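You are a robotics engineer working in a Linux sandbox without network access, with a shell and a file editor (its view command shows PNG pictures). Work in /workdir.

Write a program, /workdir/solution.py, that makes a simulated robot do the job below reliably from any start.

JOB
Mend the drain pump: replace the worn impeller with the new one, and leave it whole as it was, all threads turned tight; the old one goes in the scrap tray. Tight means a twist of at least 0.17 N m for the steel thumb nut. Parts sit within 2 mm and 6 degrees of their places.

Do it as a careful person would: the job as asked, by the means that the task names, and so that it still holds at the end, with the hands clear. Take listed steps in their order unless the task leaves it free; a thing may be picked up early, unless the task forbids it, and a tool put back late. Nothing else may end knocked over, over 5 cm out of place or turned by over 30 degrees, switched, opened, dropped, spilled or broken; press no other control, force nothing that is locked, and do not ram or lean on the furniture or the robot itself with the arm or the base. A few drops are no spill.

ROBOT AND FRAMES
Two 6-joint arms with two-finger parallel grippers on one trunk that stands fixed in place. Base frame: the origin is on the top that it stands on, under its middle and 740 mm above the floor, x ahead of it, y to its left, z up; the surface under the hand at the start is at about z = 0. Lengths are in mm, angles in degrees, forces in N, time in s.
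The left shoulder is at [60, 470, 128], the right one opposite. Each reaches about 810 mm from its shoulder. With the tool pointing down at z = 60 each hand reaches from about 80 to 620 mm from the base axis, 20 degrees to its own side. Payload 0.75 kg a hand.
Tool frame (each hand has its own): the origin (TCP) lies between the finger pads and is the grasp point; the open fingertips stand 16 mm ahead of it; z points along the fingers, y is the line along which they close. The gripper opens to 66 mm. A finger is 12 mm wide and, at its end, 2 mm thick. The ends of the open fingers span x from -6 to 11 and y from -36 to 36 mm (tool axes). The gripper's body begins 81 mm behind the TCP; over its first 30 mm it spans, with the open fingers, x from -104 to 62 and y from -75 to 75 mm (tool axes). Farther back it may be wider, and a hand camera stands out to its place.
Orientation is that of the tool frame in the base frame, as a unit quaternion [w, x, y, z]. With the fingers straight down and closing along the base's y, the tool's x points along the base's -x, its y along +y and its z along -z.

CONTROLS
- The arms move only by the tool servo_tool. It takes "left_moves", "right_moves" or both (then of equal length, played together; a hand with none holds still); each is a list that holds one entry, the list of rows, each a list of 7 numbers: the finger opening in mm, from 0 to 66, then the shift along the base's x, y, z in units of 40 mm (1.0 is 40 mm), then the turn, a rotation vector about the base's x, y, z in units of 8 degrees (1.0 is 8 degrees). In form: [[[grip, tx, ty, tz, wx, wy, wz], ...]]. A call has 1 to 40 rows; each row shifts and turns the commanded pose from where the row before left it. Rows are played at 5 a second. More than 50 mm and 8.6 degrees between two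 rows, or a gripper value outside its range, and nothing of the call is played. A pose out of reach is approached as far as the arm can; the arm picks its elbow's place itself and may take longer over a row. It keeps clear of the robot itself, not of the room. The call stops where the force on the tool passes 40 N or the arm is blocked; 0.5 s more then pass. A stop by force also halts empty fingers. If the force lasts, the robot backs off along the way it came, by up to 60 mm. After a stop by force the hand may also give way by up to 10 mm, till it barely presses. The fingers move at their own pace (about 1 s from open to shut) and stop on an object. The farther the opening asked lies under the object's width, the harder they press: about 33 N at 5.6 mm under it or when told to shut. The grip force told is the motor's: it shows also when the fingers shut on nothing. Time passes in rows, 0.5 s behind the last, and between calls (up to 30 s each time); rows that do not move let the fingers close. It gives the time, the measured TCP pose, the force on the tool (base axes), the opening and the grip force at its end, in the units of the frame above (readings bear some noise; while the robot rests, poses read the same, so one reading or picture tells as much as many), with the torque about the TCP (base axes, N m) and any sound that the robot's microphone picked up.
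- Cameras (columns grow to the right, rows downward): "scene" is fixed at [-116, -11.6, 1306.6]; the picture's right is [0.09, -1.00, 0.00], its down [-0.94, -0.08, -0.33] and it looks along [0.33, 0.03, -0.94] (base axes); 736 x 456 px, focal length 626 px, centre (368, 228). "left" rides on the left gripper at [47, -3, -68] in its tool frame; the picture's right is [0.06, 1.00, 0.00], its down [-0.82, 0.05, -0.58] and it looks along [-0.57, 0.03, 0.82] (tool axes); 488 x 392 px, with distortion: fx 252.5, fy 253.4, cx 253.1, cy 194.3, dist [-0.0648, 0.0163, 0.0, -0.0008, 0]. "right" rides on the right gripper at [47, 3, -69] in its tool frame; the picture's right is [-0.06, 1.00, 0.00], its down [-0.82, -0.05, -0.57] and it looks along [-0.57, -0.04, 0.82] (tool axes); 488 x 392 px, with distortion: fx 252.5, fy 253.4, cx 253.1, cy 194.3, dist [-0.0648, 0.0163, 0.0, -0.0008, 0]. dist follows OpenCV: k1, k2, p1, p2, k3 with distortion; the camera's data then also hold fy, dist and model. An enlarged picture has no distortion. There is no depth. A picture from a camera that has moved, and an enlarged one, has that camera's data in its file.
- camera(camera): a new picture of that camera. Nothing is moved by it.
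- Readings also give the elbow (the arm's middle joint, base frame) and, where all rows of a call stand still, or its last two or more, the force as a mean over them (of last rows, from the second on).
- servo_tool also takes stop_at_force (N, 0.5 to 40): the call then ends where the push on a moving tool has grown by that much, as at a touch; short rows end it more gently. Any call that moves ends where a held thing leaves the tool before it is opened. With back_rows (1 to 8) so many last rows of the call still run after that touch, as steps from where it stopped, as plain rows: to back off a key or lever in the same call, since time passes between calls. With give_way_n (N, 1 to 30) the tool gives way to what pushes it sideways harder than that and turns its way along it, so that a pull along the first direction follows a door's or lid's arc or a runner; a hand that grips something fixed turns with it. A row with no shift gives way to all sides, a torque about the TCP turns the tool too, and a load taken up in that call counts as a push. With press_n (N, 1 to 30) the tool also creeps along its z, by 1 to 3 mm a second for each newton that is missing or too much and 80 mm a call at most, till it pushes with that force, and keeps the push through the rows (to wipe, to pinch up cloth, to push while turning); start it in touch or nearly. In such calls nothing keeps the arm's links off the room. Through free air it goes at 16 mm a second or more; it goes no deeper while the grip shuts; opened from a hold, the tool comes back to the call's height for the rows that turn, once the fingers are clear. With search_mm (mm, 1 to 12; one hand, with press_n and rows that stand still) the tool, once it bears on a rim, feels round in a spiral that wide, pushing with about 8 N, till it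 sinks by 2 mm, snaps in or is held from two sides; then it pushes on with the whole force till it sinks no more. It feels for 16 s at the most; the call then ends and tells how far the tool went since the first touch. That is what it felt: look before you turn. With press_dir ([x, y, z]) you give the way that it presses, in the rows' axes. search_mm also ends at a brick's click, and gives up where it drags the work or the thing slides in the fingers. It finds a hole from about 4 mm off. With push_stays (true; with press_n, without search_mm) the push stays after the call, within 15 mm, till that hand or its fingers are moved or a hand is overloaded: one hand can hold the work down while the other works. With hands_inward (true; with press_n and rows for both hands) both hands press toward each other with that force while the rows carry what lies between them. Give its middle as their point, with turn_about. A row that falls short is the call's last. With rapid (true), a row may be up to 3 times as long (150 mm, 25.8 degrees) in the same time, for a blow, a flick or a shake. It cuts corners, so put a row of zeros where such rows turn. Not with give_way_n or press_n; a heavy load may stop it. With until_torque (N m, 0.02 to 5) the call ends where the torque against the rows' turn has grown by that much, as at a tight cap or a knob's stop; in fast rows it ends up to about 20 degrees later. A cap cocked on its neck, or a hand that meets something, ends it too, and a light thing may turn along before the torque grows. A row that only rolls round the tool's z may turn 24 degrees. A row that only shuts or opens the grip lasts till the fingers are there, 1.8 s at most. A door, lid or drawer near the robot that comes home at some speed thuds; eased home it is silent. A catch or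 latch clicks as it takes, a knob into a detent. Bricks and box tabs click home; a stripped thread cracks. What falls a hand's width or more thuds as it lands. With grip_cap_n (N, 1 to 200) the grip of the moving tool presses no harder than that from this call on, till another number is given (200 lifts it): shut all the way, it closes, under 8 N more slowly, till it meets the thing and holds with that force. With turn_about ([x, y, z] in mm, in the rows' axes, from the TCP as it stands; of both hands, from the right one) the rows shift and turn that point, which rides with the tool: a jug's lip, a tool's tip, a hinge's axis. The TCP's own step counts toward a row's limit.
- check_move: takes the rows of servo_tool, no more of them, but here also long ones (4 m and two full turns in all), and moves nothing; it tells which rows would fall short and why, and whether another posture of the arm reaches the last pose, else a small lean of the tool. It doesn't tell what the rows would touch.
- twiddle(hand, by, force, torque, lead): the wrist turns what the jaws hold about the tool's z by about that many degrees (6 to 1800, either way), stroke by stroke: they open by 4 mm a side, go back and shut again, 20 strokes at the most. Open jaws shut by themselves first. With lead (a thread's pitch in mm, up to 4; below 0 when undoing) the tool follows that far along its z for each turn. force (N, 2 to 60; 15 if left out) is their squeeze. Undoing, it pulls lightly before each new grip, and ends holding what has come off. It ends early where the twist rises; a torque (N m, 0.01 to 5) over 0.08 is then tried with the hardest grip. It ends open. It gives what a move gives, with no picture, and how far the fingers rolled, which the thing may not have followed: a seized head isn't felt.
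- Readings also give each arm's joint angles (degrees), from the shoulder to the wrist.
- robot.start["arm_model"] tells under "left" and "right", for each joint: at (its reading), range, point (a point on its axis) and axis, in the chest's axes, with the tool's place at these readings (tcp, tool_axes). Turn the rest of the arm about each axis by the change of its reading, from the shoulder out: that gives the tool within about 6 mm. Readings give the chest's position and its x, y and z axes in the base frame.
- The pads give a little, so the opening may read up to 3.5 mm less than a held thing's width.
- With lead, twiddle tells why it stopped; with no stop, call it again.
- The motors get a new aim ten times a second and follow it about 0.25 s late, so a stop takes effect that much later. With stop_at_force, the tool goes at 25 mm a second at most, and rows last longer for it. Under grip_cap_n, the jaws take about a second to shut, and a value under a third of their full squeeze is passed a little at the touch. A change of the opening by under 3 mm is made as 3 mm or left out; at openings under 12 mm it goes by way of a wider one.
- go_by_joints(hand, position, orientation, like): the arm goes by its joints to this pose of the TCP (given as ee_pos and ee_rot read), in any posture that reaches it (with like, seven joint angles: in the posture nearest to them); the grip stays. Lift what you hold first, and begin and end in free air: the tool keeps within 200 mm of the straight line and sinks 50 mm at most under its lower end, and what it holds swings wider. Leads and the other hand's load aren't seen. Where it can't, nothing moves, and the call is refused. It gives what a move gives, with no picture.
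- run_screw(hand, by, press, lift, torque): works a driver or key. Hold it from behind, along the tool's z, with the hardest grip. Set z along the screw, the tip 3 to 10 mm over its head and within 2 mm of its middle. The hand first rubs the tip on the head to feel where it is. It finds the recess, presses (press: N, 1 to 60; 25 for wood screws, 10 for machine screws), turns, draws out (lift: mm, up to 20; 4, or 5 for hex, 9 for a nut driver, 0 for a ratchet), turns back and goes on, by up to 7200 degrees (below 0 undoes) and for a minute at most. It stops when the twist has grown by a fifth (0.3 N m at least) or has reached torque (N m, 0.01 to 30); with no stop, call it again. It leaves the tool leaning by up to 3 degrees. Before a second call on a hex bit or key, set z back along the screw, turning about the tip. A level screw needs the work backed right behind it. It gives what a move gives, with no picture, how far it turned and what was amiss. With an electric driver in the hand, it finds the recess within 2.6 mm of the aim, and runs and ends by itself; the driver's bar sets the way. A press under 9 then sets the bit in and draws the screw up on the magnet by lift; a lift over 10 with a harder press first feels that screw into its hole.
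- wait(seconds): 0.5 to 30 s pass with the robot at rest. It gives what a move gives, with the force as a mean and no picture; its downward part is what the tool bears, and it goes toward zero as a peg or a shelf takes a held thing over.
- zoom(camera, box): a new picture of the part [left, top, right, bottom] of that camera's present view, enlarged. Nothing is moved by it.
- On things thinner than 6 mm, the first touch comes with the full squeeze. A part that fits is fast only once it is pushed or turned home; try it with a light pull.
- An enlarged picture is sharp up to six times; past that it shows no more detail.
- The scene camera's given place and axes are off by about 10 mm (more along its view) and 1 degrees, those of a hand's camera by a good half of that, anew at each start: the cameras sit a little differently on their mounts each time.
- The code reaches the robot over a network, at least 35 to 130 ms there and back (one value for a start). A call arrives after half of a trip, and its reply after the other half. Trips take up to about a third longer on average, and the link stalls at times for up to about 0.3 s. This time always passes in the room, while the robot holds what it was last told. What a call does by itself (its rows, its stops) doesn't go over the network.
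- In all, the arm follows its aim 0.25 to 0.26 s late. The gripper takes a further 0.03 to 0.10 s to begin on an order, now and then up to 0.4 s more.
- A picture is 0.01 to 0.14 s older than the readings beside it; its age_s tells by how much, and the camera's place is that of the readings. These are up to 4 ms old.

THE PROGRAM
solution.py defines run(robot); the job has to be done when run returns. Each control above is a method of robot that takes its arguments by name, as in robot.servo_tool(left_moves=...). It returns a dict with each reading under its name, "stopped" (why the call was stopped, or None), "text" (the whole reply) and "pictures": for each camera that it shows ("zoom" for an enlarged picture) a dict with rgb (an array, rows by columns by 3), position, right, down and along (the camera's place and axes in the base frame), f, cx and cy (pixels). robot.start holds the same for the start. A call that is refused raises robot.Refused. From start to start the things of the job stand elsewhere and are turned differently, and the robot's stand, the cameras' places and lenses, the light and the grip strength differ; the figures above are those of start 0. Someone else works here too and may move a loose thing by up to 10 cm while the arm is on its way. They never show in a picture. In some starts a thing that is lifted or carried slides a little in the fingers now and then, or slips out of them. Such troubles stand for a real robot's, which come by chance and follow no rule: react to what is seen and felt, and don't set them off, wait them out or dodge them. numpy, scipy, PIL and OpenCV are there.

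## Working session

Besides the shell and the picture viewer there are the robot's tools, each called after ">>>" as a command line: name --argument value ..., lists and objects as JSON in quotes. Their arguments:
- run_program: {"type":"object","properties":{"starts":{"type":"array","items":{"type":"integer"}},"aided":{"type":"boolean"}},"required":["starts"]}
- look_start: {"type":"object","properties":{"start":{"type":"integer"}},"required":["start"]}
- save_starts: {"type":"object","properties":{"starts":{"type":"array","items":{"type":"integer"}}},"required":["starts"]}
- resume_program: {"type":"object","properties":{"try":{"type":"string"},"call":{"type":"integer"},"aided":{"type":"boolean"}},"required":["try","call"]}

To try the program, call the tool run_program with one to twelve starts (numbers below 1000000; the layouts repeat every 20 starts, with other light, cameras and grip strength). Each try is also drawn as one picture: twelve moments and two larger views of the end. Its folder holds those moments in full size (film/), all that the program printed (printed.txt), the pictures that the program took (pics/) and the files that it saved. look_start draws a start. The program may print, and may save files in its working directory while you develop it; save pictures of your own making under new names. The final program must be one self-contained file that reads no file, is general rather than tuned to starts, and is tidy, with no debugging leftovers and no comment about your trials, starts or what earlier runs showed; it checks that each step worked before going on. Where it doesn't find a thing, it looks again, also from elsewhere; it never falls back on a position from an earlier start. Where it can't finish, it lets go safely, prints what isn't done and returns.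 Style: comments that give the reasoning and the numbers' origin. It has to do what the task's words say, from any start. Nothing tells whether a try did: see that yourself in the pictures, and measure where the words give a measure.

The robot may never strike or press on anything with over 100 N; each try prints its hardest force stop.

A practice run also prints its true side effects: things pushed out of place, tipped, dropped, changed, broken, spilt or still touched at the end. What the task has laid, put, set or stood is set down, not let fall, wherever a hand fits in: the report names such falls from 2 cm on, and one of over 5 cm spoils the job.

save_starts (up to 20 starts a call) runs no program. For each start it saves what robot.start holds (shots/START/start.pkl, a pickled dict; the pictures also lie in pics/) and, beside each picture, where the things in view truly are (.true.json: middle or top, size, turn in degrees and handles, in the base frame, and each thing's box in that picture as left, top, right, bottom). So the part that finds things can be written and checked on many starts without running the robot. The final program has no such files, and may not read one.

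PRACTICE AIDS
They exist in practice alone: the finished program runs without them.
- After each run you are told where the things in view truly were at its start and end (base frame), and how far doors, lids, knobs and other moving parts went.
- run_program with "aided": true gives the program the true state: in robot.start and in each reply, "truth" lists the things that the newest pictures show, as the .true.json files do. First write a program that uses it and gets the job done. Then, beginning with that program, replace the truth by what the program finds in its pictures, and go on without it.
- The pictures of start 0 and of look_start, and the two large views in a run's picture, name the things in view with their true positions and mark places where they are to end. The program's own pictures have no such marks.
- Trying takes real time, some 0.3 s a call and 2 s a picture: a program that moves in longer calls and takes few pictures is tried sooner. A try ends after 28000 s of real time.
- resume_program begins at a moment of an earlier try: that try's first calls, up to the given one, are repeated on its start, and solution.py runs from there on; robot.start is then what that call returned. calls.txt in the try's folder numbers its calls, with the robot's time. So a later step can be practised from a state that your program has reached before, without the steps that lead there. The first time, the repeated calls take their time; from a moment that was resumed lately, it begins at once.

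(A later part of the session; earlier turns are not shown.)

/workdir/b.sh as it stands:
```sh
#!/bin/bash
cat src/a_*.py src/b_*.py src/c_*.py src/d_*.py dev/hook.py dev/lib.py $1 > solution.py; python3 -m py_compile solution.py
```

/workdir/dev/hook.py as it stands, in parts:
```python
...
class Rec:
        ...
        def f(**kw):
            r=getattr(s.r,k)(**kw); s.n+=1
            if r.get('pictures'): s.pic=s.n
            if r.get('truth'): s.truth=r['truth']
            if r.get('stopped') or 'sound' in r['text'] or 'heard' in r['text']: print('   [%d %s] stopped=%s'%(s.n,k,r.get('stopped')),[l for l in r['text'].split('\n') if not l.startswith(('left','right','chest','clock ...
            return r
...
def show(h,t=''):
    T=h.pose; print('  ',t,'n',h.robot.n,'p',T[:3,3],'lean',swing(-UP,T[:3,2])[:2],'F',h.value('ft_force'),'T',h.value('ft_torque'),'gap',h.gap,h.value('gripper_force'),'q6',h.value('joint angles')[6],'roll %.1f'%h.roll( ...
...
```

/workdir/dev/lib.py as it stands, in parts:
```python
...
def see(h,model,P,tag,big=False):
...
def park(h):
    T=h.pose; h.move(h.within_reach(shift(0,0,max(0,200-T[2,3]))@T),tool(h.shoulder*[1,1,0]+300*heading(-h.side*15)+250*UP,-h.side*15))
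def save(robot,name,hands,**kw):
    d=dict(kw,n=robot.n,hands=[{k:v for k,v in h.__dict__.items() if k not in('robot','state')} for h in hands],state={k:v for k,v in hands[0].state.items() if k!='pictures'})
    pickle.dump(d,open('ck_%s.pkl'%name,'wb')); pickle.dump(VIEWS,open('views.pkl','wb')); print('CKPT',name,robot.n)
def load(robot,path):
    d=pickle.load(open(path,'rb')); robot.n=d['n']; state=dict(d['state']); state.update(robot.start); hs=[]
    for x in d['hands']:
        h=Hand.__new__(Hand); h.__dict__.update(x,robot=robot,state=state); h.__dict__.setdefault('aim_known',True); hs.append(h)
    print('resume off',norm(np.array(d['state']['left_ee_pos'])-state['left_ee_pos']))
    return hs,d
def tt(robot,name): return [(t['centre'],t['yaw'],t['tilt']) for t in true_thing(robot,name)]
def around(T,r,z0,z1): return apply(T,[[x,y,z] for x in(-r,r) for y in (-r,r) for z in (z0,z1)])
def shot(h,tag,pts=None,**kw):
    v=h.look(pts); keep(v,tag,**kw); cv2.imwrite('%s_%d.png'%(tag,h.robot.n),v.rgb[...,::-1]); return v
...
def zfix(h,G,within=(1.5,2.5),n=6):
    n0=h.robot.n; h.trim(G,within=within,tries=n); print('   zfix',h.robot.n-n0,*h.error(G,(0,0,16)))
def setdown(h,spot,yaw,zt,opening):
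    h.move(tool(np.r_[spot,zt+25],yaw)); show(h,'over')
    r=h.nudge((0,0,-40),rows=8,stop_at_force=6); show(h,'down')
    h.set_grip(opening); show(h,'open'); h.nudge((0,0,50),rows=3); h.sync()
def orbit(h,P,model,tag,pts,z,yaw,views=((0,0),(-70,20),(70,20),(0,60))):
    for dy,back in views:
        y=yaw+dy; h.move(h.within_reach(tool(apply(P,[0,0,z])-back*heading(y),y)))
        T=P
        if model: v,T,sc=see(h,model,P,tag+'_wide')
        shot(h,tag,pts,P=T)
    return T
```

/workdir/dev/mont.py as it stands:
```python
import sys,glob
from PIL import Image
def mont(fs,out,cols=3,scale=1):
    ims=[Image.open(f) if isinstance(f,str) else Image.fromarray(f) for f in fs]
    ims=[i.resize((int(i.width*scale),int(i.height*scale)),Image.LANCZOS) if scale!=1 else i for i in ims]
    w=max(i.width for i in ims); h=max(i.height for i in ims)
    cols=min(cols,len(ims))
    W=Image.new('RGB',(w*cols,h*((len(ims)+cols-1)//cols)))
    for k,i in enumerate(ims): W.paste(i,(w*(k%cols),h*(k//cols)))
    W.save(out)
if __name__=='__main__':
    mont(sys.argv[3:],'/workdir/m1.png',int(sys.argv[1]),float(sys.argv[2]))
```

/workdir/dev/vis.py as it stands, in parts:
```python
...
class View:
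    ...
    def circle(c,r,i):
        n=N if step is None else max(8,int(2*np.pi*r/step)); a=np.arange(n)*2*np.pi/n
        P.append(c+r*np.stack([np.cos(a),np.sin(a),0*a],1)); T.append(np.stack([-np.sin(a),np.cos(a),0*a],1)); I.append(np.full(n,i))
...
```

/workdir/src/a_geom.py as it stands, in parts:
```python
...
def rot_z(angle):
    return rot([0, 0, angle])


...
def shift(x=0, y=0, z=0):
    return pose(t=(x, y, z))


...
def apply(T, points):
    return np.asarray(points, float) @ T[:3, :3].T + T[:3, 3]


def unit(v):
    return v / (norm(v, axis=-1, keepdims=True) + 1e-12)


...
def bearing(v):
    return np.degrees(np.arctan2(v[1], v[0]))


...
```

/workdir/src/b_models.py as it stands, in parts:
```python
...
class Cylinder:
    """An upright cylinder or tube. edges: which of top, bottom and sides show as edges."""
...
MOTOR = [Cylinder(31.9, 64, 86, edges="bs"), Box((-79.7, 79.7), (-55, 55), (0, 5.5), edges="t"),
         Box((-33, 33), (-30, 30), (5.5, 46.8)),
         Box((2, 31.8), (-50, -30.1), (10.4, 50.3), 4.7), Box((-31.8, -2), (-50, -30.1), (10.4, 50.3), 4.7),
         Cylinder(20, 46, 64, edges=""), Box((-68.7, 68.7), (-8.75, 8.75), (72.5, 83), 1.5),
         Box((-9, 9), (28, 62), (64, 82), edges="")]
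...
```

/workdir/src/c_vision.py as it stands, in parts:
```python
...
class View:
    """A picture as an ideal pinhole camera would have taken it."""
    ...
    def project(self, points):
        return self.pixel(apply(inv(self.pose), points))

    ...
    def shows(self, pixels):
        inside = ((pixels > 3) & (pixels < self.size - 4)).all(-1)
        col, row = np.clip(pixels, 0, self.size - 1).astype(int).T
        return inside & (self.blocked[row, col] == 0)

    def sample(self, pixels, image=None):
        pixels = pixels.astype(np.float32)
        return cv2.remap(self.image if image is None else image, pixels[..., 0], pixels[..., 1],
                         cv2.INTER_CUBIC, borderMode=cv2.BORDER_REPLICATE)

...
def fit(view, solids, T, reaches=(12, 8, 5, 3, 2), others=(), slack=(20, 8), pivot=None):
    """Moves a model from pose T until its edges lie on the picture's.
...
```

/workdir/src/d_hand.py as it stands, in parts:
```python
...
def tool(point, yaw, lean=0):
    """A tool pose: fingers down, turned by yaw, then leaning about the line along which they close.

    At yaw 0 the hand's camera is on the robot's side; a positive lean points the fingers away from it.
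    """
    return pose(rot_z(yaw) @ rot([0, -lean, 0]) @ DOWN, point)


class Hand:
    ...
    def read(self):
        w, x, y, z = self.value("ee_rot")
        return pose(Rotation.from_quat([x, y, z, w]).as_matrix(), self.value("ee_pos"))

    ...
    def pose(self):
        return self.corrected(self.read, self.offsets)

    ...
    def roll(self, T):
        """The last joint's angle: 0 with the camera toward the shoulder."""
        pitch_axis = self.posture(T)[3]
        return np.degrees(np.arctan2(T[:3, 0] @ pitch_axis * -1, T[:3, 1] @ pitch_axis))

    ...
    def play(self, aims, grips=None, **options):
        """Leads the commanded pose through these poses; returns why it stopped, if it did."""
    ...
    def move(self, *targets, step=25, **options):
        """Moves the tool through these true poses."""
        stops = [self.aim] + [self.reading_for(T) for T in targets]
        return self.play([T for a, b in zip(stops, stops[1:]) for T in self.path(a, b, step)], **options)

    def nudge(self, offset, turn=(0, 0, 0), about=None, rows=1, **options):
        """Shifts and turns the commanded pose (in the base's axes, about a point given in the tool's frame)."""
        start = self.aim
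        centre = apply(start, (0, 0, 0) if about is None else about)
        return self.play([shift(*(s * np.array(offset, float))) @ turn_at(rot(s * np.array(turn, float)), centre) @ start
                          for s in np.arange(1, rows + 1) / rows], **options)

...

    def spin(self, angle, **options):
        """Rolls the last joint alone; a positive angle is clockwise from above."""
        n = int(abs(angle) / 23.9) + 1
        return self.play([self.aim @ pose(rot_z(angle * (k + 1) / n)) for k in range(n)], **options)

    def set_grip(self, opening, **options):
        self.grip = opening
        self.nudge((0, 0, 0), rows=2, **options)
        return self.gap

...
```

View /workdir/m1.png

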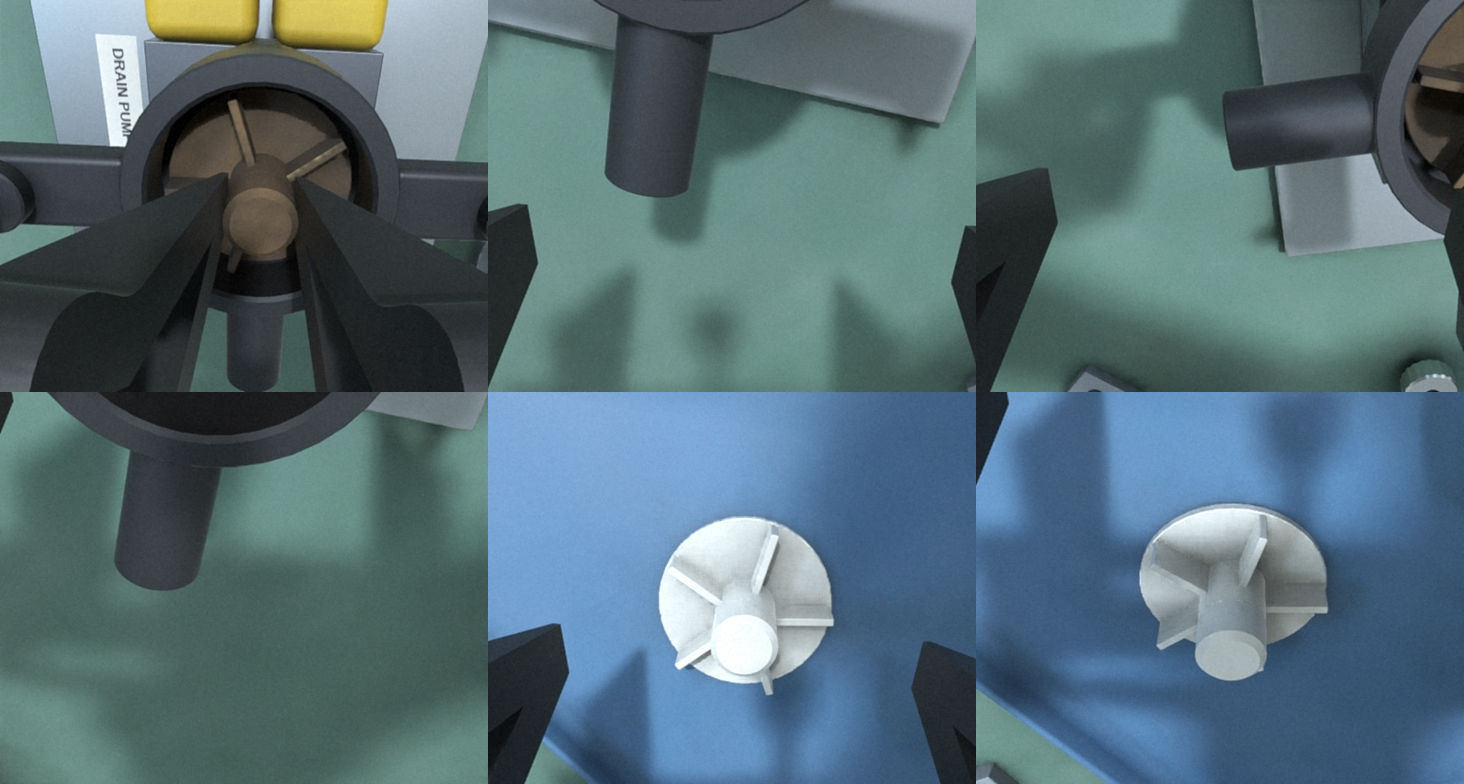

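```bash
cd /workdir
cat > dev/e14.py <<'EOF'
def run(robot):
    robot=Rec(robot); (L,R),d=load(robot,'/workdir/runs/016_start8/ck_straineroff.pkl'); h=L; P=d['P']; yaw=bearing(P[:3,0])+90
    R.move(tool([330,-120,300],10,35)); v=shot(R,'leaf')
    for k,b in enumerate(([60,60,260,220],[230,60,430,220],[60,190,260,350],[230,190,430,350])):
        p=robot.zoom(camera='right',box=b)['pictures']['zoom']; cv2.imwrite('leafz%d.png'%k,p['rgb'][::-1,::-1,::-1])
    park(R)
    h.set_grip(28); G=tool(apply(P,[0,0,101]),yaw); h.move(shift(z=40)@G); v,P,sc=see(h,MOTOR,P,'x'); G=tool(apply(P,[0,0,101]),yaw)
    h.move(G,step=10); zfix(h,G); h.set_grip(0,grip_cap_n=33); show(h,'worn')
    save(robot,'hub',[L,R],P=P)
    for a in (-20,-40,-60,60,60,60,-60):
        h.spin(a,until_torque=.5); show(h,'spin %d'%a); shot(h,'held',around(P,36,70,120),P=P); print(tt(robot,'worn impeller'),tt(robot,'pump motor'))
EOF
./b.sh dev/e14.py
```

```text
(no output)
```

>>> resume_program --try "016_start8" --call 274 --aided true

```text
start 8: the program ran to its end; ended at 418 s after 32 calls; force stops 0; side effects: worn impeller is still touched; picture: runs/018_start8/film.png
truly, at the start (base frame, mm): pump motor middle [249.0, 21.0, 56.0], turned -123.0 degrees; new impeller middle [339.0, 292.0, 18.0], turned -80.0 degrees; lint strainer middle [246.0, 23.0, 95.0], turned -123.0 degrees; pump cover middle [246.0, 23.0, 113.0], turned -123.0 degrees; steel thumb nut middle [278.0, 73.0, 103.0], turned -123.0 degrees; steel thumb nut middle [214.0, -28.0, 103.0], turned -123.0 degrees; scrap tray top [308.0, -229.0, 4.0], turned -67.0 degrees; scrap tray middle [308.0, -229.0, 18.0], turned -67.0 degrees; pump leaflet middle [540.0, -78.0, 133.0], turned -100.0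 degrees; pump parts tray middle [320.0, 349.0, 8.0], turned -80.0 degrees
truly, at the end (base frame, mm): pump motor middle [249.0, 21.0, 56.0], turned -122.0 degrees; new impeller middle [340.0, 294.0, 18.0], turned -81.0 degrees; lint strainer middle [146.0, 151.0, 13.0], turned -148.0 degrees; pump cover middle [392.0, 116.0, 24.0], turned -88.0 degrees; steel thumb nut middle [290.0, 165.0, 9.0], turned 103.0 degrees; steel thumb nut middle [230.0, 173.0, 9.0], turned 121.0 degrees; worn impeller middle [245.0, 23.0, 84.0], turned -123.0 degrees; scrap tray top [308.0, -229.0, 4.0], turned -67.0 degrees; scrap tray middle [308.0, -229.0, 18.0], turned -67.0 degrees; pump leaflet middle [540.0, -78.0, 133.0], turned -100.0 degrees; pump parts tray middle [320.0, 352.0, 8.0], turned -81.0 degrees
resume off 0.20000000000000284
see x 0.93 [1.01 0.03 0.64] [-0.05 -0.13  0.08]
   zfix 6 [-0.26 -1.12  2.82] [-1.02 -0.33  0.16]
   worn n 292 p [249.64  13.62  98.91] lean [0.83 0.5 ] F [-0.8, 0.2, 0.5] T [-0.04, -0.03, 0.06] gap 14.8 32.8 q6 33.4 roll 33.3
CKPT hub 292
   spin -20 n 293 p [249.91  13.74  99.06] lean [0.91 0.27] F [-0.2, 0.4, -0.4] T [-0.03, 0.01, -0.06] gap 14.8 33.2 q6 52.7 roll 52.7
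[([246.0, 23.0, 82.0], -103.0, 0)] [([249.0, 21.0, 56.0], -122.0, 0)]
   spin -40 n 295 p [249.82  13.94  99.56] lean [0.93 0.35] F [-0.9, -1.2, -1.5] T [0.09, 0.07, -0.03] gap 14.8 32.9 q6 92.5 roll 92.5
[([246.0, 23.0, 83.0], -63.0, 1)] [([249.0, 21.0, 56.0], -122.0, 0)]
   spin -60 n 297 p [249.42  14.14  99.87] lean [0.94 0.47] F [-1.4, -0.6, -0.7] T [0.02, -0.01, -0.05] gap 14.8 33.1 q6 152.5 roll 152.5
[([246.0, 23.0, 83.0], -3.0, 2)] [([249.0, 21.0, 56.0], -122.0, 0)]
   spin 60 n 299 p [249.71  13.75 100.07] lean [0.87 0.3 ] F [-0.3, 0.3, 0.0] T [0.0, -0.02, 0.0] gap 14.8 33.3 q6 94.0 roll 94.1
[([246.0, 22.0, 83.0], -62.0, 1)] [([249.0, 21.0, 56.0], -122.0, 0)]
   spin 60 n 301 p [249.91  14.05 100.36] lean [0.89 0.3 ] F [0.3, 0.4, -0.1] T [-0.04, -0.05, 0.11] gap 14.8 33.0 q6 34.3 roll 34.3
[([246.0, 23.0, 83.0], -122.0, 0)] [([249.0, 21.0, 56.0], -122.0, 0)]
   spin 60 n 303 p [249.62  13.64 100.5 ] lean [0.8  0.39] F [-0.1, -2.8, 1.0] T [0.03, 0.06, 0.06] gap 14.8 33.2 q6 -26.0 roll -26.0
[([246.0, 23.0, 84.0], 178.0, 1)] [([249.0, 21.0, 56.0], -122.0, 0)]
   spin -60 n 305 p [249.52  13.85 100.6 ] lean [0.79 0.36] F [0.7, -2.6, -0.7] T [0.02, 0.07, -0.08] gap 14.8 33.1 q6 32.7 roll 32.8
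[([245.0, 23.0, 84.0], -123.0, 0)] [([249.0, 21.0, 56.0], -122.0, 0)]
```

```bash
cd /workdir; d=runs/018_start8; python3 dev/mont.py 3 1 $d/leaf_*.png $d/leafz*.png
```

```text
(no output)
```

View /workdir/m1.png

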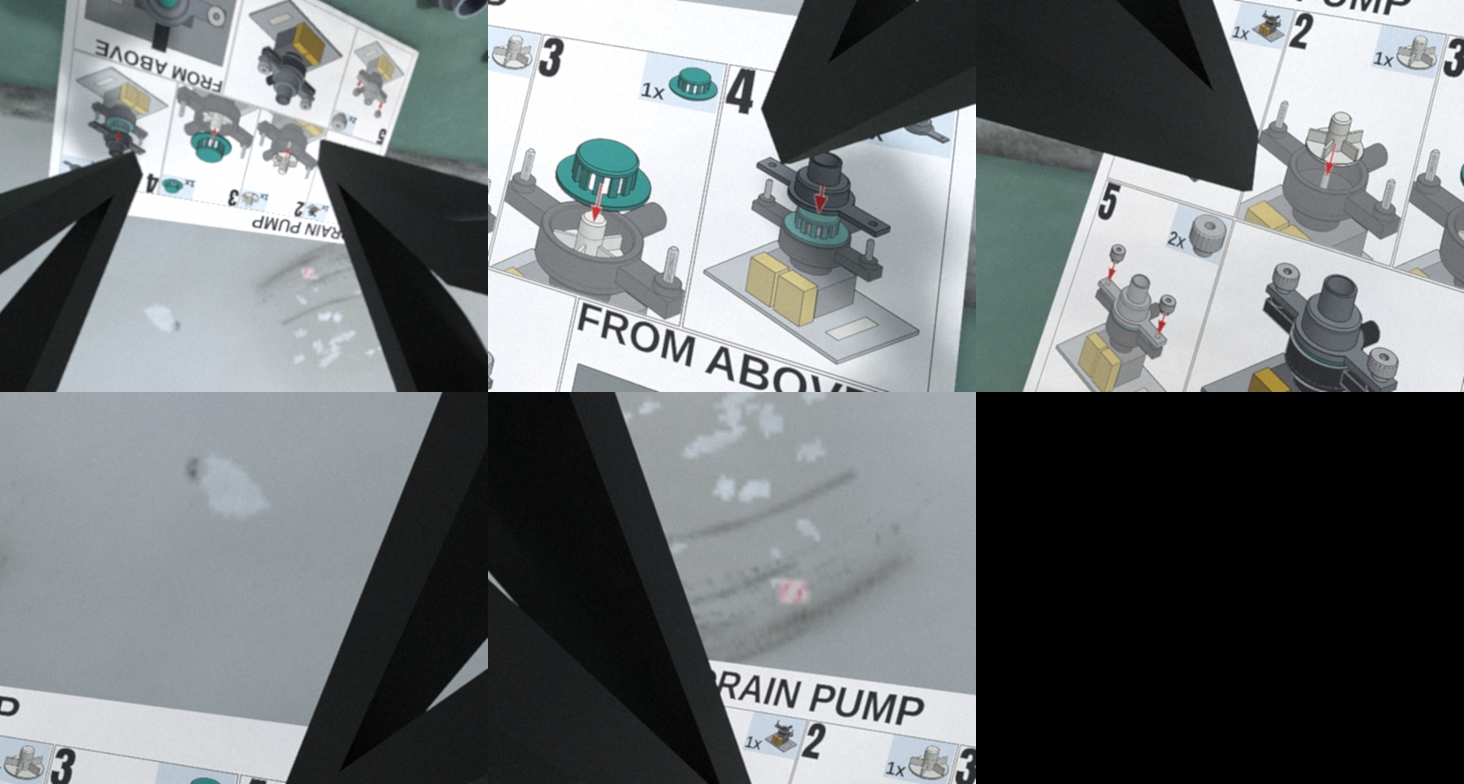

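```bash
cd /workdir; python3 - <<'EOF'
s=open('src/d_hand.py').read()
old=s[s.index("    def spin(self"):s.index("    def set_grip(self")]
new='''    def spin(self, angle, rise=0, **options):
        """Rolls the last joint (clockwise from above if positive); such rows allow 24 degrees and 0.4 mm."""
        n = int(max(abs(angle) / 23.9, abs(rise) / 0.39)) + 1
        return self.play([self.aim @ pose(rot_z(angle * s), (0, 0, -rise * s)) for s in np.arange(1, n + 1) / n],
                         **options)

'''
s=s.replace(old,new); open('src/d_hand.py','w').write(s)
EOF
cat > dev/e15.py <<'EOF'
def run(robot):
    robot=Rec(robot); (L,R),d=load(robot,'/workdir/runs/018_start8/ck_hub.pkl'); h=L; P=d['P']; yaw=bearing(P[:3,0])+90
    for i in range(8):
        h.spin(h.roll(h.aim)-(-1)**i*140,rise=4.6); show(h,'spin'); shot(h,'held',around(P,36,70,120),P=P); print(tt(robot,'worn impeller'),tt(robot,'pump motor'))
    if tt(robot,'pump motor')[0][0][2]>58: return
    h.nudge((0,0,30),rows=3)
    h.move(tool(apply(P,[0,0,190]),yaw),tool([130,60,190],-60))
    setdown(h,[130,60],-60,33,40); shot(h,'down',around(shift(130,60),30,0,30)); print(tt(robot,'worn impeller'))
    h.move(tool([130,60,190],-60)); h.set_grip(66)
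    P=orbit(h,P,MOTOR,'shaft',around(P,28,66,92),140,yaw)
    h.move(tool(apply(P,[0,0,190]),yaw),tool([344,285,190],-30))
    orbit(h,shift(344,285),None,'new',around(shift(344,285),28,4,32),75,-30,((0,0),(-70,20),(70,20),(0,70)))
    save(robot,'empty',[L,R],P=P)
EOF
./b.sh dev/e15.py
```

```text
(no output)
```

>>> resume_program --try "018_start8" --call 292 --aided true

```text
start 8: the program ran to its end; ended at 478 s after 47 calls; force stops 0; side effects: none; picture: runs/019_start8/film.png
truly, at the start (base frame, mm): pump motor middle [249.0, 21.0, 56.0], turned -123.0 degrees; new impeller middle [339.0, 292.0, 18.0], turned -80.0 degrees; lint strainer middle [246.0, 23.0, 95.0], turned -123.0 degrees; pump cover middle [246.0, 23.0, 113.0], turned -123.0 degrees; steel thumb nut middle [278.0, 73.0, 103.0], turned -123.0 degrees; steel thumb nut middle [214.0, -28.0, 103.0], turned -123.0 degrees; scrap tray top [308.0, -229.0, 4.0], turned -67.0 degrees; scrap tray middle [308.0, -229.0, 18.0], turned -67.0 degrees; pump leaflet middle [540.0, -78.0, 133.0], turned -100.0 degrees; pump parts tray middle [320.0, 349.0, 8.0], turned -80.0 degrees
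truly, at the end (base frame, mm): pump motor middle [249.0, 21.0, 56.0], turned -122.0 degrees; new impeller middle [340.0, 294.0, 18.0], turned -81.0 degrees; lint strainer middle [146.0, 151.0, 13.0], turned -148.0 degrees; pump cover middle [392.0, 116.0, 24.0], turned -88.0 degrees; steel thumb nut middle [290.0, 165.0, 9.0], turned 103.0 degrees; steel thumb nut middle [230.0, 173.0, 9.0], turned 121.0 degrees; worn impeller middle [130.0, 70.0, 14.0], turned -156.0 degrees; scrap tray top [308.0, -229.0, 4.0], turned -67.0 degrees; pump parts tray middle [320.0, 352.0, 8.0], turned -81.0 degrees; scrap tray middle [308.0, -229.0, 18.0], turned -67.0 degrees; pump leaflet middle [540.0, -78.0, 133.0], turned -100.0 degrees
, 86.0], -16.0, 2)] [([249.0, 21.0, 56.0], -122.0, 0)]
   spin n 295 p [249.35  13.28 107.83] lean [1.24 0.7 ] F [0.1, 0.1, -1.7] T [-0.03, -0.01, 0.05] gap 14.8 33.0 q6 -139.6 roll -139.6
[([246.0, 22.0, 91.0], 64.0, 2)] [([249.0, 21.0, 56.0], -122.0, 0)]
   spin n 297 p [249.62  14.01 112.09] lean [1.28 0.53] F [-0.4, -0.1, -2.2] T [0.01, -0.01, -0.03] gap 14.8 32.7 q6 139.2 roll 139.3
[([246.0, 23.0, 95.0], -16.0, 2)] [([249.0, 21.0, 56.0], -122.0, 0)]
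   spin n 299 p [250.12  13.82 116.49] lean [1.34 0.68] F [-0.1, 1.0, -3.0] T [-0.05, -0.02, 0.03] gap 14.8 32.9 q6 -139.6 roll -139.6
[([247.0, 23.0, 100.0], 64.0, 2)] [([249.0, 21.0, 56.0], -122.0, 0)]
   spin n 301 p [249.98  14.26 120.87] lean [1.36 0.59] F [0.0, 0.4, -1.7] T [-0.01, -0.01, -0.04] gap 14.8 33.6 q6 138.8 roll 138.9
[([246.0, 23.0, 104.0], -24.0, 2)] [([249.0, 21.0, 56.0], -122.0, 0)]
   spin n 303 p [250.87  13.4  127.84] lean [1.04 0.41] F [1.2, -1.4, -0.8] T [0.01, 0.0, 0.03] gap 14.8 33.6 q6 -139.6 roll -139.6
[([248.0, 22.0, 111.0], 57.0, 2)] [([249.0, 21.0, 56.0], -122.0, 0)]
   spin n 305 p [251.14  12.83 132.95] lean [0.99 0.34] F [0.3, -1.5, -0.5] T [0.02, 0.04, -0.01] gap 14.8 33.1 q6 139.0 roll 139.1
[([248.0, 21.0, 116.0], -24.0, 2)] [([249.0, 21.0, 56.0], -122.0, 0)]
   spin n 307 p [250.55  13.54 134.43] lean [1.2 0.6] F [0.6, -0.3, -1.3] T [0.0, 0.02, 0.04] gap 14.8 32.6 q6 -139.7 roll -139.7
[([248.0, 22.0, 117.0], 57.0, 2)] [([249.0, 21.0, 56.0], -122.0, 0)]
   over n 311 p [134.59  62.76  57.19] lean [ 0.44 -0.08] F [0.1, 0.2, 1.2] T [0.06, 0.03, 0.01] gap 14.8 33.2 q6 19.7 roll 19.7
   [312 servo_tool] stopped=stopped in row 8 (left hand): the force on the tool changed by as much as was asked; the commanded pose now lies on the row's line, as far along as the tool got ["stopped in row 8 (left hand): the force on the tool changed by as much as was asked; the commanded pose now lies on the row's line, as far along as the tool got"]
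   down n 312 p [135.02  63.16  30.59] lean [ 0.31 -0.27] F [-0.1, 1.6, 0.3] T [-0.06, 0.0, 0.0] gap 14.8 33.2 q6 19.8 roll 19.8
   open n 313 p [134.76  62.44  30.66] lean [ 0.11 -0.16] F [-0.7, -1.1, -0.3] T [0.06, -0.01, 0.01] gap 39.8 0.0 q6 19.8 roll 19.9
[([130.0, 70.0, 14.0], -156.0, 0)]
see shaft_wide 0.96 [-0.03  0.11 -0.37] [-0.01  0.02  0.11]
see shaft_wide 0.89 [-0.83  0.5   0.1 ] [-0.2   0.03 -0.15]
see shaft_wide 0.90 [-0.64  0.55 -0.05] [-0.02  0.05 -0.13]
see shaft_wide 0.94 [-0.48  0.37 -0.81] [0.14 0.19 0.03]
CKPT empty 339
```

```bash
cd /workdir; d=runs/019_start8; python3 dev/mont.py 3 1 $(ls $d/shaft*.png | sed -n '1p;4p') $(ls $d/held*.png | tail -1)
```

```text
(no output)
```

View /workdir/m1.png

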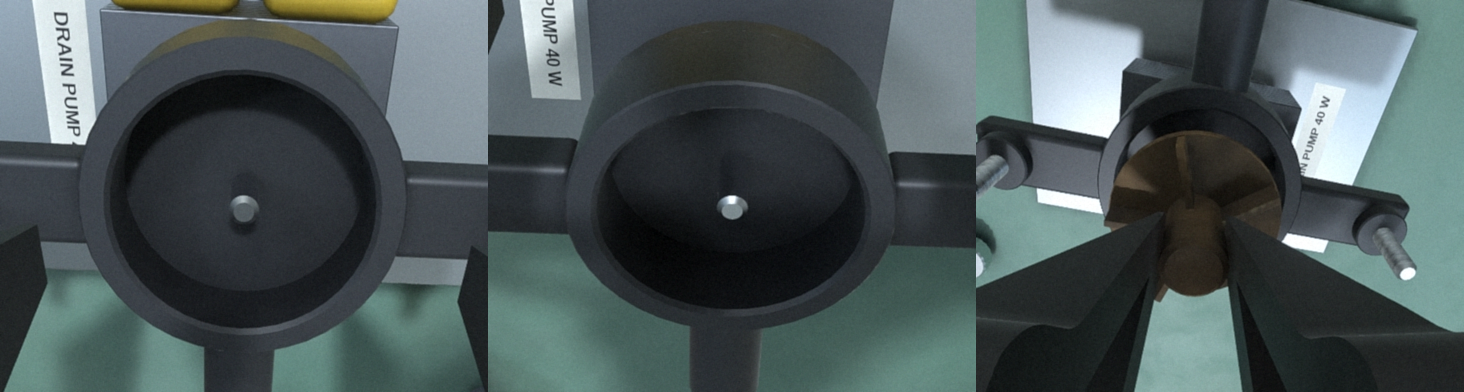

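```bash
cd /workdir; cat > dev/off.py <<'EOF'
import sys,glob
src=''.join(open(f).read() for f in sorted(glob.glob('/workdir/src/[a-d]_*.py'))+['/workdir/dev/hook.py'])
exec(src)
def views(run,tags=None):
    out=[]
    for d in pickle.load(open(glob.glob('/workdir/runs/%s*'%run)[0]+'/views.pkl','rb')):
        if tags and d['tag'] not in tags: continue
        v=View.__new__(View); v.__dict__.update(d); v.image=cv2.GaussianBlur(16*np.sqrt(v.rgb.astype(np.float32)+4),(0,0),0.7); out.append(v)
    return out
EOF
cat > dev/prof.py <<'EOF'
exec(open('/workdir/dev/off.py').read())
from scipy.ndimage import maximum_filter
def profile(vs,R,Z,xs=(0,),top=12,model=None):
    rs=np.arange(*R,.1); zs=np.arange(*Z,.2); a=np.linspace(0,2*np.pi,72,endpoint=False); S=0
    for v in vs:
        P=v.P
        if model: P,sc=fit(v,model,P,(6,4,3,2),slack=(1,.3),pivot=(0,0,85))
        for x in xs:
            pts=np.stack(np.broadcast_arrays(x+rs[:,None,None]*np.cos(a),rs[:,None,None]*np.sin(a),zs[None,:,None]),-1)
            px=v.project(apply(P,pts)); t=unit(np.roll(px,-1,2)-np.roll(px,1,2)); n=t[...,::-1]*[-1,1]
            sh=px.shape; px=px.reshape(len(rs),-1,2); n=n.reshape(len(rs),-1,2)
            g=norm(v.sample(px+.7*n)-v.sample(px-.7*n),axis=-1)*v.shows(px.reshape(-1,2)).reshape(len(rs),-1)
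            S=S+(g/(g+10)).reshape(sh[:-1]).mean(2)
    S/=len(vs)*len(xs); m=(maximum_filter(S,(9,15))==S); i,j=np.nonzero(m); o=np.argsort(-S[i,j])[:top]
    print([(round(rs[i[k]],1),round(zs[j[k]],1),round(float(S[i[k],j[k]]),2)) for k in o])
np.set_printoptions(legacy='1.25') if np.__version__>'2' else 0
M=MOTOR+[Cylinder(31.9,64,86,edges='t')]
print('housing'); profile(views('019',['shaft']),(20,34),(62,90),model=M)
print('shaft'); profile(views('019',['shaft']),(1,5),(66,92),model=M,top=4)
print('worn'); profile(views('016',['worn']),(5,10),(80,100),model=M,top=4);profile(views('016',['worn']),(20,25),(66,82),model=M,top=4)
print('strainer'); profile(views('015',['strainer']),(15,32),(84,110),model=MOTOR,top=8)
print('stud'); profile(views('019',['shaft_wide'])+views('016',['worn_wide']),(1,4),(104,116),xs=(60,-60),top=4); profile(views('019',['shaft_wide'])+views('016',['worn_wide']),(5,10),(82,94),xs=(60,-60),top=4)
print('ear'); profile(views('014',['ear']),(1,6),(93,116),xs=(60,-60),top=6)
EOF
python3 dev/prof.py
```

```text
housing
[(25.9, 85.4, 0.7), (31.9, 86.0, 0.62), (26.9, 86.6, 0.58), (26.1, 68.2, 0.41), (32.0, 64.8, 0.38), (24.3, 71.6, 0.35), (23.6, 72.6, 0.34), (32.3, 69.4, 0.32), (32.3, 77.4, 0.32), (22.8, 73.2, 0.31), (25.5, 78.0, 0.31), (33.2, 76.0, 0.31)]
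shaft
[(2.9, 82.0, 0.78), (2.0, 83.8, 0.75), (1.0, 77.8, 0.52), (3.3, 69.8, 0.34)]
worn
[(8.0, 95.2, 0.7), (6.5, 96.8, 0.47), (8.3, 81.6, 0.32), (9.5, 80.0, 0.26)]
[(23.2, 72.0, 0.59), (23.0, 79.6, 0.39), (20.6, 81.4, 0.33), (21.0, 68.0, 0.33)]
strainer
[(30.1, 89.2, 0.68), (31.9, 86.0, 0.56), (20.0, 106.2, 0.53), (18.5, 107.8, 0.45), (23.4, 101.2, 0.33), (26.7, 96.2, 0.32), (25.0, 98.8, 0.31), (25.7, 97.8, 0.31)]
stud
[(3.2, 106.2, 0.38), (3.0, 110.4, 0.37), (2.2, 106.8, 0.34), (1.0, 104.0, 0.33)]
[(7.8, 88.6, 0.47), (9.2, 85.4, 0.42), (5.0, 84.0, 0.32), (6.3, 86.0, 0.31)]
ear
[(3.6, 95.6, 0.25), (3.1, 106.0, 0.23), (2.8, 110.4, 0.2), (2.0, 111.4, 0.19), (1.2, 93.0, 0.19), (2.1, 97.8, 0.18)]
```

```bash
cd /workdir
python3 - <<'EOF'
import json,numpy as np,cv2,pickle
S={'L':np.array([60,470]),'R':np.array([60,-470])}
ims=[]
for s in range(20):
    th={}
    for c in ('scene','left','right'):
        for t in json.load(open(f'shots/{s}/pics/000_{c}.true.json'))['things']:
            if 'centre' in t: th.setdefault(t['name'],t)
    c=th['pump cover']; p=np.array(c['centre'][:2]); a=np.radians(c['yaw']); u=np.array([np.cos(a),np.sin(a)])
    d={k:[int(np.linalg.norm(p+x*u-v)) for x in (-60,0,60)] for k,v in S.items()}
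    print(s,p,c['yaw'],d)
    im=np.full((330,240,3),255,np.uint8); f=lambda q:(int(q[0]/3+10),int(165-q[1]/3.6*1.2))
    for n,col in (('pump motor',(90,90,90)),('scrap tray',(0,0,255)),('pump parts tray',(255,100,0)),('pump leaflet',(0,160,160)),('new impeller',(0,0,0))):
        if n not in th: continue
        t=th[n]; b=cv2.boxPoints((tuple(t['centre'][:2]),tuple(t['size'][:2]),t['yaw'])); cv2.polylines(im,[np.array([f(q) for q in b])],True,col,1)
    for v in S.values(): cv2.circle(im,f(v),int(560/3),(0,180,0),1)
    cv2.circle(im,f((0,0)),17,(0,0,0),1); cv2.putText(im,str(s),(5,15),0,.5,(0,0,0)); im[:,-1]=0; im[-1]=0; ims.append(im)
ims.append(ims[0]*0+255)
cv2.imwrite('m1.png',np.vstack([np.hstack(ims[i:i+7]) for i in (0,7,14)]))
EOF
```

```text
0 [366.  -7.] -48.0 {'L': [507, 566, 625], 'R': [572, 554, 543]}
1 [182. -84.] -98.0 {'L': [511, 567, 623], 'R': [464, 404, 345]}
2 [367.  11.] -125.0 {'L': [533, 552, 576], 'R': [630, 570, 510]}
3 [324. 105.] -115.0 {'L': [424, 450, 482], 'R': [692, 632, 572]}
4 [336. -35.] -42.0 {'L': [519, 575, 632], 'R': [528, 515, 508]}
5 [295. -27.] -102.0 {'L': [503, 549, 598], 'R': [559, 501, 444]}
6 [319.  84.] -99.0 {'L': [422, 464, 510], 'R': [669, 611, 554]}
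7 [376. -65.] -45.0 {'L': [563, 621, 679], 'R': [524, 513, 509]}
8 [246.  23.] -123.0 {'L': [452, 484, 520], 'R': [585, 526, 468]}
9 [308.  51.] -109.0 {'L': [450, 486, 527], 'R': [636, 577, 517]}
10 [282. -47.] -131.0 {'L': [539, 562, 591], 'R': [536, 477, 419]}
11 [334.  82.] -121.0 {'L': [454, 474, 502], 'R': [676, 616, 556]}
12 [243.  47.] -156.0 {'L': [464, 460, 465], 'R': [591, 548, 509]}
13 [ 221. -143.] -61.0 {'L': [575, 633, 692], 'R': [401, 364, 333]}
14 [234.  15.] -157.0 {'L': [488, 487, 492], 'R': [557, 515, 476]}
15 [399. -38.] -118.0 {'L': [584, 610, 641], 'R': [608, 549, 490]}
16 [335.  12.] -45.0 {'L': [476, 534, 592], 'R': [573, 554, 542]}
17 [371.  42.] -79.0 {'L': [475, 529, 583], 'R': [644, 599, 556]}
18 [288.  70.] -42.0 {'L': [403, 460, 517], 'R': [608, 586, 569]}
19 [279.  61.] -164.0 {'L': [480, 463, 455], 'R': [613, 574, 539]}
```

View /workdir/m1.png

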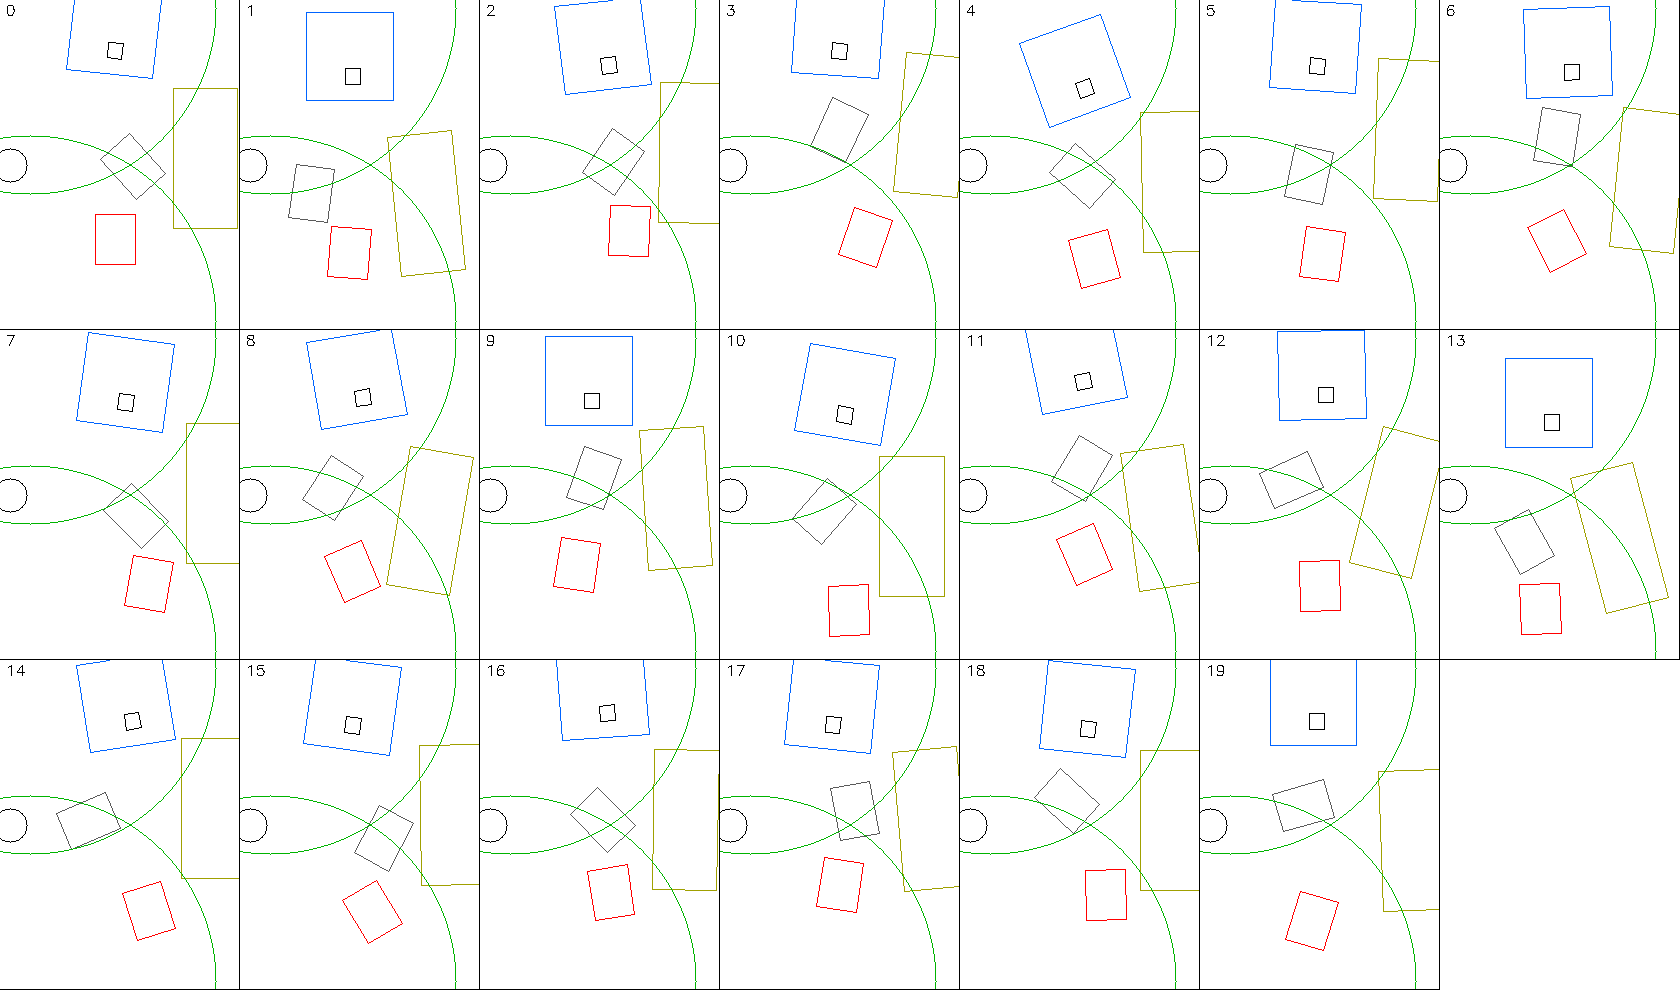

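```bash
cd /workdir; cat > dev/prof2.py <<'EOF'
exec(open('/workdir/dev/prof.py').read().split("M=MOTOR")[0])
vs=[v for v in views('009',['cal','hover','atnut'])]
profile(vs,(9,13.5),(98,115),xs=(60,-60),top=6); profile(vs,(2,6),(104,115),xs=(60,-60),top=4); profile(vs,(5,11),(92,102),xs=(60,-60),top=3)
vs=views('014',['nonuts'])+vs
profile(vs,(10,17),(125,140),top=6); profile(vs,(13,27),(105,116),top=6); profile(vs,(23,33),(86,99),top=6)
v=views('019',['new'])[3]; w=views('014',['nutlift'])[1]; u=views('016',['loose'])[1]
a=u.rgb[300:392,270:400]; 
cv2.imwrite('m1.png',np.hstack([cv2.resize(w.rgb[100:296,122:366],(488,392),interpolation=cv2.INTER_CUBIC),cv2.resize(views('014',['nutdown'])[0].rgb[100:296,122:366],(488,392),interpolation=cv2.INTER_CUBIC),cv2.resize(v.rgb[100:296,122:366],(488,392),interpolation=cv2.INTER_CUBIC)])[...,::-1])
EOF
python3 dev/prof2.py
```

```text
[(11.9, 111.6, 0.53), (11.0, 112.6, 0.53), (11.7, 101.8, 0.42), (11.8, 98.4, 0.38), (9.0, 103.4, 0.26)]
[(3.3, 112.0, 0.73), (2.0, 111.8, 0.66), (5.3, 105.2, 0.27), (5.9, 105.6, 0.27)]
[(10.2, 96.6, 0.37), (10.9, 100.2, 0.36), (10.8, 92.0, 0.34)]
[(11.9, 137.2, 0.77), (15.0, 136.8, 0.55), (15.1, 131.6, 0.35), (16.9, 132.6, 0.32), (15.4, 125.8, 0.3), (10.0, 126.0, 0.29)]
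[(25.0, 112.4, 0.54), (22.9, 114.4, 0.4), (15.1, 114.8, 0.38), (13.0, 108.4, 0.37), (26.9, 108.2, 0.33), (21.2, 106.4, 0.25)]
[(31.1, 94.6, 0.45), (31.2, 90.0, 0.44), (24.9, 95.2, 0.35), (23.0, 86.6, 0.29), (27.3, 87.2, 0.26), (26.3, 86.6, 0.26)]
```

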